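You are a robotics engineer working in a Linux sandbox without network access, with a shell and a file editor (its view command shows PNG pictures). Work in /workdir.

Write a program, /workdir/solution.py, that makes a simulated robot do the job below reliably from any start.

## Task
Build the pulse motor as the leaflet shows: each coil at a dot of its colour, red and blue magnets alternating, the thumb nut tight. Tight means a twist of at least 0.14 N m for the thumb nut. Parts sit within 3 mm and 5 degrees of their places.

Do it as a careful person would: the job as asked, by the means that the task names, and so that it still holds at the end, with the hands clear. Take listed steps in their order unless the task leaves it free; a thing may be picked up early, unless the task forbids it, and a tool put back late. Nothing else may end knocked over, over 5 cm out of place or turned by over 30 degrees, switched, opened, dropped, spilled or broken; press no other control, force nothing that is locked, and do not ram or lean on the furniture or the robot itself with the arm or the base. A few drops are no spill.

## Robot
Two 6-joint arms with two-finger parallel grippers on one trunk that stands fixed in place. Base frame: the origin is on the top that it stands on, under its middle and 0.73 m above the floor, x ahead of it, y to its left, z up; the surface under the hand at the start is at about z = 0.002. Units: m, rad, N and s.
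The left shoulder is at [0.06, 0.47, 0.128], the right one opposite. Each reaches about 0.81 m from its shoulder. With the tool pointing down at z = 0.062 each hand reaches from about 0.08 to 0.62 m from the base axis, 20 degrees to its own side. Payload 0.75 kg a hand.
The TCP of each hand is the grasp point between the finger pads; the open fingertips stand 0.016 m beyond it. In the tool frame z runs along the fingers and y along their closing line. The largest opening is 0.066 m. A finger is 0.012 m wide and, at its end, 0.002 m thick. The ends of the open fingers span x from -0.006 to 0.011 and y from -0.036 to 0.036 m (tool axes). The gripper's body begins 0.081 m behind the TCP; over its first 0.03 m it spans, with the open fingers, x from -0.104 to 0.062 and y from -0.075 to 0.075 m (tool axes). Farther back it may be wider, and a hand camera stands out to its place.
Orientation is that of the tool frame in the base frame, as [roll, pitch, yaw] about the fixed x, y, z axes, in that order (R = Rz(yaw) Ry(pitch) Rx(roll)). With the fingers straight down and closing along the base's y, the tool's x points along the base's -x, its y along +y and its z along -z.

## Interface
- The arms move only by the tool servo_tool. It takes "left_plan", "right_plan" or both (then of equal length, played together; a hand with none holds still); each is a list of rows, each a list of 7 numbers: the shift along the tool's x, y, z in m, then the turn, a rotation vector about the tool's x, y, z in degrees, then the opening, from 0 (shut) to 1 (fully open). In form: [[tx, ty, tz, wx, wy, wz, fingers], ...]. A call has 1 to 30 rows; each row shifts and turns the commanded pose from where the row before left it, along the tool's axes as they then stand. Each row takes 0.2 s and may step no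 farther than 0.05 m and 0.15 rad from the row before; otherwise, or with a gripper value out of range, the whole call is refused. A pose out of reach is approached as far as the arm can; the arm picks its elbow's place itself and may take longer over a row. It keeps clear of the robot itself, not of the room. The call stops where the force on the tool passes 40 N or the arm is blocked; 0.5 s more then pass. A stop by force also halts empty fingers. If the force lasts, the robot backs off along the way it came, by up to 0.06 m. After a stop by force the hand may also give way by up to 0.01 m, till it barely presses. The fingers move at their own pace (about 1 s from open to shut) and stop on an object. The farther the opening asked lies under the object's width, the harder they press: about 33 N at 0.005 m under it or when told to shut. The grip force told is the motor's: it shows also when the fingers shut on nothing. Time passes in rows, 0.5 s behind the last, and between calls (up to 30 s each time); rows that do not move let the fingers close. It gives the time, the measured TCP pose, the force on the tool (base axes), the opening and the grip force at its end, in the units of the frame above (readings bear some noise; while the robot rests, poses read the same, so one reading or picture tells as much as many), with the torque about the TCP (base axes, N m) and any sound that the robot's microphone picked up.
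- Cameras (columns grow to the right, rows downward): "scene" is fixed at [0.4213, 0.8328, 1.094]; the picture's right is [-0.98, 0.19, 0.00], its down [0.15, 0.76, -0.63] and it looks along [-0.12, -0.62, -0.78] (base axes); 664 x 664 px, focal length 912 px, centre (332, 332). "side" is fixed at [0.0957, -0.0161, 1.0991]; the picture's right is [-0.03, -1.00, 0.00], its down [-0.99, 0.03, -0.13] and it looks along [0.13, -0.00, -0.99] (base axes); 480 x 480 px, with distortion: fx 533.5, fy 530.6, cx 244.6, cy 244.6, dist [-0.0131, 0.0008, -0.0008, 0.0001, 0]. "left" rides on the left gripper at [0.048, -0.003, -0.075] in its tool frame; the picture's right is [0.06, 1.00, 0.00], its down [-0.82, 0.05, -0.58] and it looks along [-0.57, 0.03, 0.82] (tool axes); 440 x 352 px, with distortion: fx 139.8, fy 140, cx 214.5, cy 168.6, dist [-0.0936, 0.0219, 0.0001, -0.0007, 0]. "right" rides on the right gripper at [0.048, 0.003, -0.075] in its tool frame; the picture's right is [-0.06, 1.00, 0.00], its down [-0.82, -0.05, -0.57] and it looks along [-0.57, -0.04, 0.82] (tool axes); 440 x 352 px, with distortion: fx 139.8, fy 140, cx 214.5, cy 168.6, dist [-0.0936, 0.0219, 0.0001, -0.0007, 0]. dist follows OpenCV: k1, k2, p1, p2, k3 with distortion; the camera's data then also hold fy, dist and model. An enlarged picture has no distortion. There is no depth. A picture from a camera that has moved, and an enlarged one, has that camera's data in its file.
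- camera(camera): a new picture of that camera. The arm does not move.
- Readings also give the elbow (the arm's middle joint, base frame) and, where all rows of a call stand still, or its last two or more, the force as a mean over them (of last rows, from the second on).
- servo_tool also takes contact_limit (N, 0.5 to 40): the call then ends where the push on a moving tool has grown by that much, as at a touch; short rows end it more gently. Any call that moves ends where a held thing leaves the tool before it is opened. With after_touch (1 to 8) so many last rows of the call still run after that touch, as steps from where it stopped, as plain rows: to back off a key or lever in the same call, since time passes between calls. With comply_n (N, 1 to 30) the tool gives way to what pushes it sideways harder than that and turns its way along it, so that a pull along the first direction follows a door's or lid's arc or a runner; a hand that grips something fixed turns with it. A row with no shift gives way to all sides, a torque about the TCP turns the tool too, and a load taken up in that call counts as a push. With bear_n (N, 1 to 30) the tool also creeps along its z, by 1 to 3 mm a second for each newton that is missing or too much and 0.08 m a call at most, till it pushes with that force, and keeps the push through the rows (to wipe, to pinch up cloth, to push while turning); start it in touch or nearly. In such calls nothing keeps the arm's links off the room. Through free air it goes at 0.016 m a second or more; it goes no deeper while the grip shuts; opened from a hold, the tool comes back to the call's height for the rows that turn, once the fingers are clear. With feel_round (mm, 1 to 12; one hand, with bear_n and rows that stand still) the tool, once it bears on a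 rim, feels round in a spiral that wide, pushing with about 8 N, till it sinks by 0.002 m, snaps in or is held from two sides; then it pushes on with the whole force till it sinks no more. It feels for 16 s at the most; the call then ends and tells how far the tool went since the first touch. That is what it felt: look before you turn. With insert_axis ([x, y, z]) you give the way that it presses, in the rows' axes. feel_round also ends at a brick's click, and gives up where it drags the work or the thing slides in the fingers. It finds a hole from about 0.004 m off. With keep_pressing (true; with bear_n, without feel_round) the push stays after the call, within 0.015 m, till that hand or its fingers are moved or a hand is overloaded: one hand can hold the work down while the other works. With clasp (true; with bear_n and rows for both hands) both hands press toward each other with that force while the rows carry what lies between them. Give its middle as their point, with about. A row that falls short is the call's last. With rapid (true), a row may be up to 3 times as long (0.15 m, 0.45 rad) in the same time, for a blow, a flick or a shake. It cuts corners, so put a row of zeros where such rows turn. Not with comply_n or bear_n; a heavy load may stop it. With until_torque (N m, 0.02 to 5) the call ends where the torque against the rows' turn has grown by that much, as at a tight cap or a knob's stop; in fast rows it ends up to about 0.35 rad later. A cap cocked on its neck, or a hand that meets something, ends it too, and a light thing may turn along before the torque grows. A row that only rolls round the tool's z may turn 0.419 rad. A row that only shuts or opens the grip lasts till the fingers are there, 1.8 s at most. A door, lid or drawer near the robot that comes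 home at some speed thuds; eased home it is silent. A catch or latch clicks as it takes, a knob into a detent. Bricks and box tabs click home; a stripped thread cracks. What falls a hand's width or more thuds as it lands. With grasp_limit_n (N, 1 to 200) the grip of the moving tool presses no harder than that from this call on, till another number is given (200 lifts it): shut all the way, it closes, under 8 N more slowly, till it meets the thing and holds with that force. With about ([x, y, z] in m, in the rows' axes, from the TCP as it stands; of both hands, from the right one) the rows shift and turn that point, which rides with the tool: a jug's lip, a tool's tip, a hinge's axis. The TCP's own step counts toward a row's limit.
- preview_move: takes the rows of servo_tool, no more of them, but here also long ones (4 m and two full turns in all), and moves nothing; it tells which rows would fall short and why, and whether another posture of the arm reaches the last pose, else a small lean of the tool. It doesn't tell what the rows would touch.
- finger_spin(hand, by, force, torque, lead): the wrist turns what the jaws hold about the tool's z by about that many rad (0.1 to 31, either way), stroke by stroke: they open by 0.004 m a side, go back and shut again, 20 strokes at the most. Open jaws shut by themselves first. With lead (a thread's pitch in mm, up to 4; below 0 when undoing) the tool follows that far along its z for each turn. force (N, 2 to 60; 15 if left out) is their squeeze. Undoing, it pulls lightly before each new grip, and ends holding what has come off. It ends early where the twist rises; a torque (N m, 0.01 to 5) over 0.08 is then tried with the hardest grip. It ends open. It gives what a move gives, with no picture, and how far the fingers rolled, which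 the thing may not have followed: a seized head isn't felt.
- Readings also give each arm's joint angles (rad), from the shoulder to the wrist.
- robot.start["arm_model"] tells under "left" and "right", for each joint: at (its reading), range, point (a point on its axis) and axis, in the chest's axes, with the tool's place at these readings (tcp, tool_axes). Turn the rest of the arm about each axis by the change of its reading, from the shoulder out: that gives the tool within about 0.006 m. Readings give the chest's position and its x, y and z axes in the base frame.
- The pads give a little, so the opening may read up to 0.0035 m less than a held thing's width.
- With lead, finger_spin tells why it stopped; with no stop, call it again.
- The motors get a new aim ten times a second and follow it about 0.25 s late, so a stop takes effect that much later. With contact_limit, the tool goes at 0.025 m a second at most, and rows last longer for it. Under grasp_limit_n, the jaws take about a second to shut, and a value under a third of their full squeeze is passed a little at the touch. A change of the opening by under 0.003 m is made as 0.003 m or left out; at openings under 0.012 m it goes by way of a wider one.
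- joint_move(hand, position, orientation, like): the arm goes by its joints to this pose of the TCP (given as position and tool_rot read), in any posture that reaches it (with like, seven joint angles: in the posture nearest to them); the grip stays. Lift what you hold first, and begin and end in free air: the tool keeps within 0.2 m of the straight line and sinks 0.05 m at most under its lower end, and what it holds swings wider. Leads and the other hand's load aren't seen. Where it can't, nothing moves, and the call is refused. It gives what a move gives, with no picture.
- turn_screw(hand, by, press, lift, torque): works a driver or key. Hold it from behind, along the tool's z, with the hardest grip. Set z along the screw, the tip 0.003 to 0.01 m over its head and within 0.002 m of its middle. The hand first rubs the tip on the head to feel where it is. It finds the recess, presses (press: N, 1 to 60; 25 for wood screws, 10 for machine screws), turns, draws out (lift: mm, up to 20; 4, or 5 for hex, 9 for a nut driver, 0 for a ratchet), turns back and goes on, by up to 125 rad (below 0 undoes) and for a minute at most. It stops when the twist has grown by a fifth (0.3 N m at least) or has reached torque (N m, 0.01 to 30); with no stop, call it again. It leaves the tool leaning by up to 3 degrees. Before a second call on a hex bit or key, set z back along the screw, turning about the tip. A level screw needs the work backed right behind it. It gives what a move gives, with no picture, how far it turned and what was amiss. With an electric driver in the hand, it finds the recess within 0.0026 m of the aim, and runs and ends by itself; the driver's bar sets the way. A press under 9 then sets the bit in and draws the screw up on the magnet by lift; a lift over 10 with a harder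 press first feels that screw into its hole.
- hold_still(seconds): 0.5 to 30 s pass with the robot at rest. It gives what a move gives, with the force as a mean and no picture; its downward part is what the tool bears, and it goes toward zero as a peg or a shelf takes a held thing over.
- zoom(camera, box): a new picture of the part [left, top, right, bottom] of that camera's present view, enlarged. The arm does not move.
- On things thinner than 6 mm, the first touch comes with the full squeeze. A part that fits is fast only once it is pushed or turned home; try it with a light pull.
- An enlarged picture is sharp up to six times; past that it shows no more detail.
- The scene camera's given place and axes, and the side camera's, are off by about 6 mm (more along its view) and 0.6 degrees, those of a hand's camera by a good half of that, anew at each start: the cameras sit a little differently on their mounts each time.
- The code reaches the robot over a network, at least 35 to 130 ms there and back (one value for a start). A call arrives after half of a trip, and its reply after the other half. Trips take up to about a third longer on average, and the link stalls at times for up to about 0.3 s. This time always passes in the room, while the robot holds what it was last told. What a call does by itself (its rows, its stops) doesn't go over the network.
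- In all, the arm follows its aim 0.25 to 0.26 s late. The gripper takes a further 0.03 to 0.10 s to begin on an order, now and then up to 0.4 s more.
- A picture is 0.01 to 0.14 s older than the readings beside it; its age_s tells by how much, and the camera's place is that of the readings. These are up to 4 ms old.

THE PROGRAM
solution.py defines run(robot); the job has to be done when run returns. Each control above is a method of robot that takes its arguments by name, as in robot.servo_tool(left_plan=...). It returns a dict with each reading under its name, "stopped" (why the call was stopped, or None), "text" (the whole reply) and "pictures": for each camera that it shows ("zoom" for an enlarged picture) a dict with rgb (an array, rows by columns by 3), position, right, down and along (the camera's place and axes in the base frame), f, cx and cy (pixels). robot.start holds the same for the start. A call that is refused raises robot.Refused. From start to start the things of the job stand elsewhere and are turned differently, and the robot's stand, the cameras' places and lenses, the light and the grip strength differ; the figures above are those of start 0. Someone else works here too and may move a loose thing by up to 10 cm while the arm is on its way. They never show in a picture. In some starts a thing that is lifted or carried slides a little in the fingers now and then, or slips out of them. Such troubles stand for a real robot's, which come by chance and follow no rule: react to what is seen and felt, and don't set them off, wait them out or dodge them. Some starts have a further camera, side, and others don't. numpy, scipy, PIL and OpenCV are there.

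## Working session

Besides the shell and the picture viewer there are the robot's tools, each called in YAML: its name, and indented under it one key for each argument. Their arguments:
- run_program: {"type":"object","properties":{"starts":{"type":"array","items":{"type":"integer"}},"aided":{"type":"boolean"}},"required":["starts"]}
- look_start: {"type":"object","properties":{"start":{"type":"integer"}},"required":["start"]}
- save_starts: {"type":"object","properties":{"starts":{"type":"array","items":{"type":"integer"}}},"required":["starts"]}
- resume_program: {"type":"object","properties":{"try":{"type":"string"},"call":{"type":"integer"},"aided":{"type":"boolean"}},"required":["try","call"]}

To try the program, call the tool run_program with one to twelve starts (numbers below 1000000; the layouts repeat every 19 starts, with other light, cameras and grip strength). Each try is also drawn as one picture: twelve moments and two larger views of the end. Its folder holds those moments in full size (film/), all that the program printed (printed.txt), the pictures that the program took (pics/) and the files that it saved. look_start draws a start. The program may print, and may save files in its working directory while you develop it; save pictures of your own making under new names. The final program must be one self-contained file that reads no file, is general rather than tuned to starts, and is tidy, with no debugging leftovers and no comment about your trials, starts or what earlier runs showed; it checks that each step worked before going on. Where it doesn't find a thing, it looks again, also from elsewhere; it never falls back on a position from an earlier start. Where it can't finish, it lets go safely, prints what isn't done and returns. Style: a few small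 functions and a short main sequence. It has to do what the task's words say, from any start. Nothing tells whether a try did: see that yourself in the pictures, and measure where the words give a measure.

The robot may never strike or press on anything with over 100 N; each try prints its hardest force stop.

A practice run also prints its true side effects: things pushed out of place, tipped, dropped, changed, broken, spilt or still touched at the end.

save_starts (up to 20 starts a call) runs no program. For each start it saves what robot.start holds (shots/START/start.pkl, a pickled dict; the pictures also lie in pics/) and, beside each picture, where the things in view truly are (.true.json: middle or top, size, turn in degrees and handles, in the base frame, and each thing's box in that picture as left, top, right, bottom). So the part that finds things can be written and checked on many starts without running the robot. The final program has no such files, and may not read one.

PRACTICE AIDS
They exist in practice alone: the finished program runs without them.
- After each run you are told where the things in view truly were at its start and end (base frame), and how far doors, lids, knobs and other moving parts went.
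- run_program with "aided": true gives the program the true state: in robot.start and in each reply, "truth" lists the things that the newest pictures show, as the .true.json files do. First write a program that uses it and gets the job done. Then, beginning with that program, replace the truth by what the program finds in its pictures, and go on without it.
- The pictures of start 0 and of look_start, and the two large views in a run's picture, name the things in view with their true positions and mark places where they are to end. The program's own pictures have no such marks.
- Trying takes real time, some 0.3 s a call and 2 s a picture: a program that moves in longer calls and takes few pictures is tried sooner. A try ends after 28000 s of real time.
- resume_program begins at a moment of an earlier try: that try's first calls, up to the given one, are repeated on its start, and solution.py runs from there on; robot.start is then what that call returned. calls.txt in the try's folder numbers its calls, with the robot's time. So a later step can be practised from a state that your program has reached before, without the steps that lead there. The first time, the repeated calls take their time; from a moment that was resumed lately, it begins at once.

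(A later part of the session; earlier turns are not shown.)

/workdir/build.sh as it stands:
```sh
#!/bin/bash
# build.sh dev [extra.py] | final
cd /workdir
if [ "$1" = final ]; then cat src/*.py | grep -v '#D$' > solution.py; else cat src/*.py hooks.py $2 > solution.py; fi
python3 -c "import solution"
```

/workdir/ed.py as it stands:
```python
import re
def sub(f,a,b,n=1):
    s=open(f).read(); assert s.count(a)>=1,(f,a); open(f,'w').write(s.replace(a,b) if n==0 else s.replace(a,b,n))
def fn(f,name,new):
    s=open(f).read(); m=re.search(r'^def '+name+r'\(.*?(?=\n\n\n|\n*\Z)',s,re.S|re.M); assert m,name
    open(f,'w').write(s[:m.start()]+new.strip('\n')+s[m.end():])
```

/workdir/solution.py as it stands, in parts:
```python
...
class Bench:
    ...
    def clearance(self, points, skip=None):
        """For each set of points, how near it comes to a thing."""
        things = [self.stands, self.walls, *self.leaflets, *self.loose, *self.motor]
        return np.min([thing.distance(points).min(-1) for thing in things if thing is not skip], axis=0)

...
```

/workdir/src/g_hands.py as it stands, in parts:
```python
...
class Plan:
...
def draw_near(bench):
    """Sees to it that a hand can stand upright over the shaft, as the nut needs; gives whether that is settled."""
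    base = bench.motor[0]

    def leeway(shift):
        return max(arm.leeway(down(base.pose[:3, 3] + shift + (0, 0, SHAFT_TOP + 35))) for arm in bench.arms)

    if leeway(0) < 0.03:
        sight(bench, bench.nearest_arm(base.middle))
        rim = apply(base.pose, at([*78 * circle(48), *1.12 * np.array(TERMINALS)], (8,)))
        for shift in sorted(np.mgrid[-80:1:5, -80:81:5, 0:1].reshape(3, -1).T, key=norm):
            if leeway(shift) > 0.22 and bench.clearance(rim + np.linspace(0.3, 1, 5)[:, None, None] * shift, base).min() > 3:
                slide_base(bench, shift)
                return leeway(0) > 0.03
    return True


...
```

```bash
cd /workdir && cat src/f_find.py; cat hooks.py; cat x_drop.py
```

```text
# ---------------------------------------------------------------- finding things

COLUMNS = (550, 400, 240, 80)
TILES = [np.array([x, y, 0]) for i, y in enumerate((-80, -240, -400, 80, 240, 400)) for x in COLUMNS[::(-1) ** i]]
CLEAR, DOUBTFUL = 0.72, 0.55  # shares of a shape's edges that show in a picture
OTHER_KIT = 370               # beyond this y lie another kit's parts


@dataclass(eq=False)
class Find(Thing):
    quality: float
    view: View


def picture_of(arm, shape, T, margin, past=()):
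    ends = 3 + margin * np.sin(tilt(T))
    points = around(T, shape.radius + margin, -ends, min(shape.height, 40) + ends)
    return arm.look(points, [arm.carried()] if arm.load else past)


def measure(arm, shape, guesses, span, spread=USUAL_SPREAD, least=0.5, past=()):
    """The pose of a shape near one of the guesses, from a close picture; None if it is not there."""
    T, quality = best_fit(picture_of(arm, shape, guesses[0], span + 3, past), shape, guesses, span, spread)
    return T if quality > least else None


def heights(T):
    return [up(z) @ T for z in (0, -4, 4)]


def headings(shape, T):
    return [T @ about_z(angle) for angle in np.arange(0, shape.repeat or 0.01, 0.07)]


def attitudes(shape, place):
    """The poses in which a part that has fallen may rest on a place."""
    slopes = [0.25] if shape is ROTOR else np.pi / 6 * np.arange(1, 7 if shape is NUT else 4)
    counts = [1 + 2 * int(3 + 4.5 * np.sin(slope)) for slope in slopes]
    return [pose(place)] + [shape.resting(place, slope, 2 * np.pi * i / count)
                            for slope, count in zip(slopes, counts) for i in range(count)]


def in_line(view, places, others):
    """Which of the places show at the same spot of the picture as one of the others."""
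    rays = np.reshape(others, (-1, 3)) - view.camera[:3, 3]
    return (norm(np.cross(places[..., None, :] - view.camera[:3, 3], rays), axis=-1) < 12 * norm(rays, axis=1)).any(-1)


def candidates(view, shape, guesses, known):
    """For each of a few new spots of the picture that look like the shape, the poses that it may have there."""
    hits = np.reshape(search(view, shape, guesses, 90), (-1, 4, 4))
    middles = hits[:, :3] @ (0, 0, shape.height / 2, 1)
    left = ~in_line(view, middles, known)
    for _ in range(4):
        if left.any():
            group = left & in_line(view, middles, middles[left][0])
            left &= ~group
            T, quality = max([refine(view, shape, hit, (3, 3, 8, *[0.05 + 0.1 * tilt(hit)] * 3), (4, 3, 2, 2))
                              for hit in hits[group][:12]], key=lambda fit: fit[1])
            if quality > 0.5:
                yield [T, *hits[group][:12]]


def spot(bench, arm, view, shape, guesses):
    """The new things of a shape in the picture of a tile, each with how clear it is at a closer look."""
    finds = []
    for poses in candidates(view, shape, guesses, bench.known(shape)):
        close = picture_of(arm, shape, poses[0], 7, bench.motor if shape.grip else ())
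        T, quality = best_fit(close, shape, poses, 4)
        quality -= 2 * max(0, 0.52 - colour_share(close, shape, T)[0])
        if quality > (0.82 if T[1, 3] > OTHER_KIT else DOUBTFUL):
            finds.append(Find(shape, T if shape.repeat else steadied(T, 0.2), quality, view))
    return finds


def view_tile(bench, tile):
    arm = bench.nearest_arm(tile)
    bench.overlook(arm, tile, 280)
    return arm, arm.look(around(pose(tile), 135, 0, 20))


def tiles_near(place, tiles=TILES):
    return sorted(tiles, key=lambda tile: norm(tile[:2] - place[:2]))


def admit(bench, finds, least, fallen):
    """Notes the finds that are clearer than that as loose parts, the clearest first; gives the other finds."""
    for find in sorted(finds, key=lambda find: -find.quality):
        at_motor = fallen and min(thing.distance(find.middle) for thing in bench.motor) < 25
        rests = -7 < find.low < (100 if at_motor else 14) and bench.clearance(find.middle[None]) > -8
        wanted = bench.lacks(find.shape) and not in_line(find.view, find.middle, bench.known(find.shape))
        print('  found', find.shape.name, find.middle, 'q %.2f' % find.quality, 'tilt %.0f' % np.degrees(tilt(find.pose)), 'low %.1f' % find.low, 'room %.1f' % bench.clearance(find.middle[None]), rests, wanted) if find.quality > least else None  #D
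        if find.quality > least and rests and wanted:
            if not fallen or tell_ends(bench, find) > (0.5 if at_motor else CLEAR):
                bench.loose.append(Thing(find.shape, find.pose))
    return [find for find in finds if find.quality <= least]


def survey(bench, shapes, tiles, fallen=False):
    """Looks over tile after tile till none of these shapes is lacking; doubtful finds count only at the end."""
    finds = []
    for tile in tiles:
        lacking = [shape for shape in dict.fromkeys(shapes) if bench.lacks(shape)]
        if lacking and bench.clearance(around(pose(tile), 90, 0, 0)[:, None]).max() > 0:
            arm, view = view_tile(bench, tile)
            at_motor = fallen and norm(tile[:2] - bench.motor[0].pose[:2, 3]) < 110
            places = [tile + (0, 0, z) for z in ((1, 18, 44, 70, 88) if at_motor else [1])]
            for shape in sorted(lacking, key=lambda shape: -shape.radius):
                poses = [T for place in places for T in (attitudes(shape, place) if fallen else [pose(place)])]
                finds += spot(bench, arm, view, shape, [guess for T in poses for guess in headings(shape, T)])
                finds = admit(bench, finds, CLEAR, fallen)
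    admit(bench, finds, DOUBTFUL, fallen)


def tell_ends(bench, part):
    """Looks at an end of a part, which is bare metal at the foot of a magnet or the nut; gives how clear it is."""
    arm, shape = bench.nearest_arm(part.middle), part.shape
    bench.overlook(arm, part.middle, 190, part.pose[:3, 2])
    view = picture_of(arm, shape, part.pose, 9, bench.motor)
    ways = sorted([part.pose, part.pose @ shape.flip], key=lambda T: T[:3, 2] @ (view.camera[:3, 3] - part.middle))
    foot_on, top_on = (best_fit(view, shape, heights(T) + [T @ up(-5), T @ up(5)], 6) for T in ways)
    end = view.pixels(around(top_on[0], 6, shape.height, shape.height))[None]
    bare = sample(view.has(shape.marks[0][3]), end).sum() < 0.35 * sample(view.open, end).sum()
    print('  ends foot %.2f top %.2f colour %.1f of %.1f' % (foot_on[1], top_on[1], sample(view.has(shape.marks[0][3]), end).sum(), sample(view.open, end).sum()))  #D
    T, quality = foot_on if shape in (NUT, *MAGNETS.values()) and (bare or foot_on[1] > top_on[1] + 0.1) else top_on
    part.pose = steadied(T, 0.1)
    print('  ends', part.middle, part.pose[:3, 2])  #D
    return quality


def hunt(bench, shape):
    """Looks for a stray part outward from the hand, each time from elsewhere; gives whether it has turned up."""
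    place, aside = bench.out[0].tool()[:3, 3] * (1, 1, 0), next(bench.asides)
    sight(bench, bench.out[0])
    tiles = [tile + aside for tile in tiles_near(place, [place, bench.motor[0].pose[:3, 3] * (1, 1, 0), *TILES])]
    survey(bench, [shape], tiles, fallen=True)
    if bench.lacks(shape):  # it may have been taken for another part
        bench.loose = []
        survey(bench, [seat.shape for seat in bench.to_do], tiles)
    return not bench.lacks(shape)


def find_base(bench):
    for tile in tiles_near(np.mean(TILES, axis=0)):
        arm, view = view_tile(bench, tile)
        guesses = [T for z in (0, -10, 10) for T in headings(BASE, pose(tile) @ up(z))]
        for find in spot(bench, arm, view, BASE, guesses):
            return Thing(BASE, find.pose)
    raise Trouble("the base is nowhere to be seen")


def find_leaflets(bench, y):
    """The leaflet that stands along the bench's far side at about that y, as a list of one or none."""
    fits, place = [], (500, y, 0)
    for x, aside in ((410, -70), (410, 70), (370, 0)):
        arm = bench.nearest_arm((x, y + aside))
        bench.travel(arm, down((x, y + aside, 290), lean=-0.6))
        view = arm.look(np.mgrid[-100:131:230, -330:331:660, 0:151:150].reshape(3, -1).T + place)
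        guesses = [pose(place, (0, 0, angle)) for angle in np.arange(-0.2, 0.2, 0.015)]
        fits.append(best_fit(view, LEAFLET, guesses, 120, (10, 10, 1, 0.003, 0.01, 0.05)))
        if fits[-1][1] > 0.8:
            break
    T, quality = max(fits, key=lambda fit: fit[1])
    return [Thing(LEAFLET, T)] if quality > 0.5 else []


def fit_arms(arms, sightings, guess):
    """Sets the joints' offsets and the cameras' mounts so that all sightings agree on the base's pose."""
    usual = [0.02, 0.01, 0.01, 0.05, 0.05, 0.05, 2.5, 2.5, 2.5, 0.006, 0.006, 0.006]
    scale = np.r_[usual, usual, 20, 20, 1, 0.003, 0.003, 0.1]

    def misses(unknowns):
        *each, base = np.split(unknowns * scale, [12, 24])
        for arm, x in zip(arms, each):
            arm.offsets, arm.mount = x[:6], arm.drawn_mount @ pose(x[6:9], x[9:])
        to_base = inv(guess @ pose(base[:3], base[3:]))
        errors = [twist(to_base @ arm.tool(joints) @ arm.mount @ seen) for arm, joints, seen in sightings]
        return np.r_[np.ravel(np.divide(errors, [0.3, 0.3, 0.3, 0.003, 0.003, 0.002])), unknowns]

    best = least_squares(misses, 0 * scale, loss="soft_l1", ftol=1e-4).x
    return guess @ pose(*np.split((best * scale)[24:], 2)), np.sqrt(np.mean(misses(best) ** 2))


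def viewpoints(arm, spot):
    """Tool poses from which the hand's camera sees a spot from all sides, slanted as far as the arm's reach needs."""
    x, y, _ = spot - arm.shoulder
    frame, slants = pose((*spot[:2], 0)) @ about_z(np.arctan2(y, x)), sorted(np.arange(-6, 9) / 10, key=abs)
    for back, heading, lean in ((120, 2.7, 0), (100, 2, 0), (50, 1.1, 0), (10, 0, 0), (80, 0, -0.5),
                                (50, -1.1, 0), (100, -2.2, 0)):
        poses = [frame @ about_y(-slant) @ down((-back, 0, 140), heading, lean) for slant in slants]
        yield max([up(max(0, 140 - T[2, 3])) @ T for T in poses], key=lambda T: min(0, arm.leeway(T)))


def calibrate(bench, base):
    """Shows the base to both hand cameras from all sides; gives whether all sightings agree."""
    sightings, guess, aside = [], level(base.pose), next(bench.asides)
    guess[2, 3] = 2
    for arm in sorted(bench.arms, key=lambda arm: arm not in bench.out):
        for viewpoint in viewpoints(arm, base.pose[:3, 3] + np.divide(aside, 2)):
            bench.travel(arm, viewpoint)
            guesses = [base.pose @ pose((0, 0, z), (0, 0, angle)) for z in (0, -7, 7) for angle in (0, -0.06, 0.06)]
            T = measure(arm, BASE, guesses, 30, (30, 30, 30, 1, 1, 1), least=0.6)
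            if T is not None:
                sightings.append((arm, arm.joints, inv(arm.tool() @ arm.mount) @ T))
                base.pose, misfit = fit_arms(bench.arms, sightings, guess)
        if sum(sighting[0] is arm for sighting in sightings) < 5 or misfit > 2:
            return False
    print('misfit', misfit)  #D
    return True


def get_bearings(bench):
    """Finds the base, learns from it where the hands truly are, then finds the leaflets and the parts."""
    bench.motor = [find_base(bench)]
    if not calibrate(bench, bench.motor[0]):
        raise Trouble("the views of the base do not agree")
    others, ours = find_leaflets(bench, 600), find_leaflets(bench, 0)
    if not ours:
        raise Trouble("the leaflet is nowhere to be seen")
    bench.leaflets, bench.walls.pose[0, 3] = ours + others, ours[0].pose[0, 3] + WALL_BEHIND_LEAFLET
    survey(bench, [seat.shape for seat in SEATS], TILES)
    for t in bench.leaflets + bench.motor: print('FOUND', t.shape.name, t.pose[:3, 3], np.degrees(twist(t.pose)[3:]).round())  #D
    return True


def sight(bench, arm):
    """Measures where the motor stands now: its rotor, or its base while it has none."""
    host = bench.motor[-1]
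    for distance, span, aside in [(235, 8, (0, 0))] + [(320, 110, aside) for aside in [(0, 0), *90 * circle(4)]]:
        guess = pose((*aside, 0)) @ level(host.pose)
        bench.overlook(arm, guess[:3, 3], distance - guess[2, 3])
        T = measure(arm, host.shape, headings(host.shape, guess), span, least=0.45)
        if T is not None:
            for thing in bench.motor[:-1]:
                thing.pose[:2, 3] = T[:2, 3]
            print('  host', twist(inv(host.pose) @ T) * [1, 1, 1, 57, 57, 57], T[:3, 3])  #D
            host.pose = T
            return sight(bench, arm) if span > 10 else None
    raise Trouble(f"the {host.shape.name} is nowhere to be seen")

# ======== development hooks
import pickle, time, traceback, io, builtins
from PIL import Image
np.set_printoptions(precision=2, suppress=True, linewidth=200)
LOG = []
TEXT = io.StringIO()
def print(*a, **k):
    builtins.print(*a, file=TEXT)
    if str(a[0]).startswith(('Mishap', 'Not done', 'The motor', 'Traceback', 'calls')): builtins.print(*[str(x)[-400:] for x in a])
_View = View.__init__
def _vinit(self, picture, camera, screens=()):
    _View(self, picture, camera, screens)
    b = io.BytesIO(); Image.fromarray(picture['rgb']).save(b, 'PNG', compress_level=3)
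    self.entry = dict(png=b.getvalue(), f=picture['f'], cx=picture['cx'], cy=picture['cy'], camera=camera, screens=screens, fits=[])
    self.number = len(LOG); LOG.append(self.entry)
View.__init__ = _vinit
def _note(view, shape, guess, T, q):
    view.entry['fits'].append((dict(vars(shape)), guess, T, q))
    print('   [pic %d %s q %.2f c %.2f]' % (view.number, shape.name, q, colour_share(view, shape, T, np.zeros((1, 3)))[0]))
View.note = _note
class Spy:
    def __init__(s, robot): s._r = robot; s.n = 0; s.last = robot.start; s.real = 0
    def __getattr__(s, name):
        f = getattr(s._r, name)
        if name in ('start', 'Refused'): return f
        def g(**k):
            t = time.time(); r = f(**k); s.n += 1; s.real += time.time() - t
            if 't' in r: s.last = r
            if r.get('truth'): s.truth = r['truth']
            text = [l for l in r['text'].split('\n') if l and not l.startswith(('left', 'right', 'chest', 't:'))]
            if name not in ('zoom', 'camera') and text: print('   <%d %s %s>' % (s.n, name, ' | '.join(text)[:600]))
            F = max([norm(r.get(side + '_wrist_force', [0])) for side in ('left', 'right')])
            if F > 25: print('   FORCE', s.n, r['left_wrist_force'], r['right_wrist_force'])
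            return r
        return g
def dev_run(robot, main):
    spy = Spy(robot); t = time.time()
    try: main(spy)
    except Exception: print(traceback.format_exc())
    finally:
        print('calls', spy.n, 'pics', len(LOG), 'sim t', spy.last.get('t'), 'real', round(time.time() - t), 'in calls', round(spy.real))
        pickle.dump(LOG, open('log.pkl', 'wb')); open('log.txt', 'w').write(TEXT.getvalue())

def save_state(bench, robot, name):
    print('STATE', name, robot.n, robot.last.get('t'))
    A = [{k: (v if k != 'load' or v is None else (v.shape.name, v.pose)) for k, v in vars(a).items() if k not in ('robot', 'reply')} for a in bench.arms]
    for a, x in zip(bench.arms, A): x['reply'] = {k: v for k, v in a.reply.items() if k != 'pictures'}; x['lens'] = dict(a.lens, rgb=np.zeros(a.lens['rgb'].shape[:2] + (0,)))
    f = lambda L: [(dict(vars(t.shape)), t.pose) for t in L]
    pickle.dump((A, f([bench.stands, bench.walls, *bench.leaflets]), f(bench.loose), f(bench.motor), [a.side for a in bench.out], len(bench.done)), open(name + '.pkl', 'wb'))
def load_state(robot, data, done=None):
    A, fixed, loose, motor, out, *n = pickle.loads(data); done = n[0] if n else done
    N = {s.name: s for s in [seat.shape for seat in SEATS] + [LEAFLET, STANDS, WALLS]}
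    bench = Bench.__new__(Bench); bench.arms = []
    for x in A:
        a = Arm.__new__(Arm); vars(a).update(x); a.robot = robot
        if a.load: a.load = Thing(N[a.load[0]], a.load[1])
        bench.arms.append(a)
    fixed, bench.loose = [[Thing(N[d['name']], T) for d, T in L] for L in (fixed, loose)]
    bench.stands, bench.leaflets = fixed[0], [t for t in fixed if t.shape is LEAFLET]
    bench.walls = Thing(WALLS, pose((min([t.pose[0, 3] + 195 for t in bench.leaflets if t.pose[1, 3] < 300], default=665), -590, 0)))
    for a in bench.arms: vars(a).setdefault('bumps', [])
    bench.motor = [Thing((Wheel if d['name'] == 'rotor' else Shape)(**d), T) for d, T in motor]; bench.out = [a for a in bench.arms if a.side in out]
    if done is None: done = 14 - len(bench.loose)
    bench.to_do = SEATS[done:]; bench.done = [(bench.motor[i > 7], SEATS[i]) for i in range(done)]
    bench.asides = cycle([(0, 0, 0), (35, 20, 0), (-35, 20, 0), (0, -40, 0)])
    return bench
_run = run
def run(robot): dev_run(robot, _run)

# ---- drop injection (practice only)
_send = Arm.send; DROPPED = set(); RNG = [None]; BENCH = [None]
CHANCE = {'spacer': .5, 'coil': .15, 'rotor': .4, 'magnet': .3, 'collar': 1.2, 'nut': 1.5}
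_binit = Bench.__init__
def _b(self, robot):
    _binit(self, robot); BENCH[0] = self
    RNG[0] = np.random.default_rng(int(abs(robot.start['left_position'][0]) * 1e4) + int(time.time()))
Bench.__init__ = _b
def truth_of(robot, shape):
    return [(np.round(1000 * np.array(t['centre'])).tolist(), t['tilt']) for t in getattr(robot._r, '_none', None) or robot.__dict__.get('truth', []) if all(w in t['name'] for w in shape.name.split())]
def send(self, rows, **options):
    n = len(BENCH[0].done)
    if self.load and self.opening == 0 and len(rows) > 3 and n not in DROPPED and RNG[0].random() < CHANCE[self.load.shape.name.split()[-1]] * min(len(rows), 14) / 40:
        DROPPED.add(n); k = int(RNG[0].integers(1, len(rows)))
        rows = [r[:6] + [(self.gap + 6) / 66 if i >= k else 0] for i, r in enumerate(rows[:k + 2])]
        _send(self, rows); self.aim = None
        self.robot.hold_still(seconds=2); r = self.robot.camera(camera='scene'); a = truth_of(self.robot, self.load.shape)
        self.robot.camera(camera=self.side)
        print('INJECT', self.load.shape.name, 'at', self.tool()[:3, 3].round(), 'base', BENCH[0].motor[0].pose[:2, 3].round(), a, truth_of(self.robot, self.load.shape))
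        raise Trouble('injected drop of the ' + self.load.shape.name)
    return _send(self, rows, **options)
Arm.send = send
```

```bash
cd /workdir && python3 - <<'E'
from ed import *
sub('src/g_hands.py', """            if leeway(shift) > 0.22 and bench.clearance(rim + np.linspace(0.3, 1, 5)[:, None, None] * shift, base).min() > 3:
""", """            swept = np.vstack([rim + share * shift for share in np.linspace(0.3, 1, 5)])
            if leeway(shift) > 0.22 and bench.clearance(swept, base) > 3:
""")
E
./build.sh final; awk 'length>120' solution.py; wc -l solution.py; grep -n '#' solution.py | cut -c1-150; cp solution.py keep/final_a.py
```

```text
1370 solution.py
22:# ---------------------------------------------------------------- poses
75:# ---------------------------------------------------------------- the kit
77:COLOURS = {  # lowest and highest hue, saturation and brightness
89:    rings: list                                 # level circular edges: x, y, radius, z
90:    drums: list                                 # solid upright cylinders: x, y, radius, foot, top
91:    marks: list                                 # coloured spots: x, y, z, colour
92:    lines: list = field(default_factory=list)   # straight edges
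93:    repeat: float = 0                           # the turn after which it looks the same; 0 if round
94:    grip: tuple = None                          # its width between the fingers, and their tips' height
244:# ---------------------------------------------------------------- measuring shapes in pictures
413:        T = pose(max(sunk, -0.55 / shape.radius) * (T - view.camera)[:3, 3]) @ T  # chamfers make it look farther
417:# ---------------------------------------------------------------- one arm
421:FINGER = np.array([(-81, 28, 6, 42), (-46, 28, 4, 38), (-34, 21, 3, 21), (16, 6, 0, 3)])  # z, half width, y from, to
620:# ---------------------------------------------------------------- the bench: what stands where, and ways across it
623:NEAR_CORNER = (575, -590, 0)  # the hands keep this side of it till the leaflet shows how deep the bench is
708:# ---------------------------------------------------------------- finding things
712:CLEAR, DOUBTFUL = 0.72, 0.55  # shares of a shape's edges that show in a picture
713:OTHER_KIT = 370               # beyond this y lie another kit's parts
841:    if bench.lacks(shape):  # it may have been taken for another part
943:# ---------------------------------------------------------------- choosing holds
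1045:# ---------------------------------------------------------------- taking and placing parts
1218:# ---------------------------------------------------------------- the thumb nut
1220:STROKE = 2.85                              # half a stroke of the wrist
1221:SNUG, TIGHT, WELL_TIGHT = 0.08, 0.2, 0.23  # twists in N m, with a margin for the friction in the wrist
1252:    arm.nudge(PAD, apply(up(-4) @ arm.tool(), PAD))  # else the thread would lift the base
1286:# ---------------------------------------------------------------- the job
```

```bash
cd /workdir && ./build.sh dev && cp -r src keep/src033
```

```text
(no output)
```

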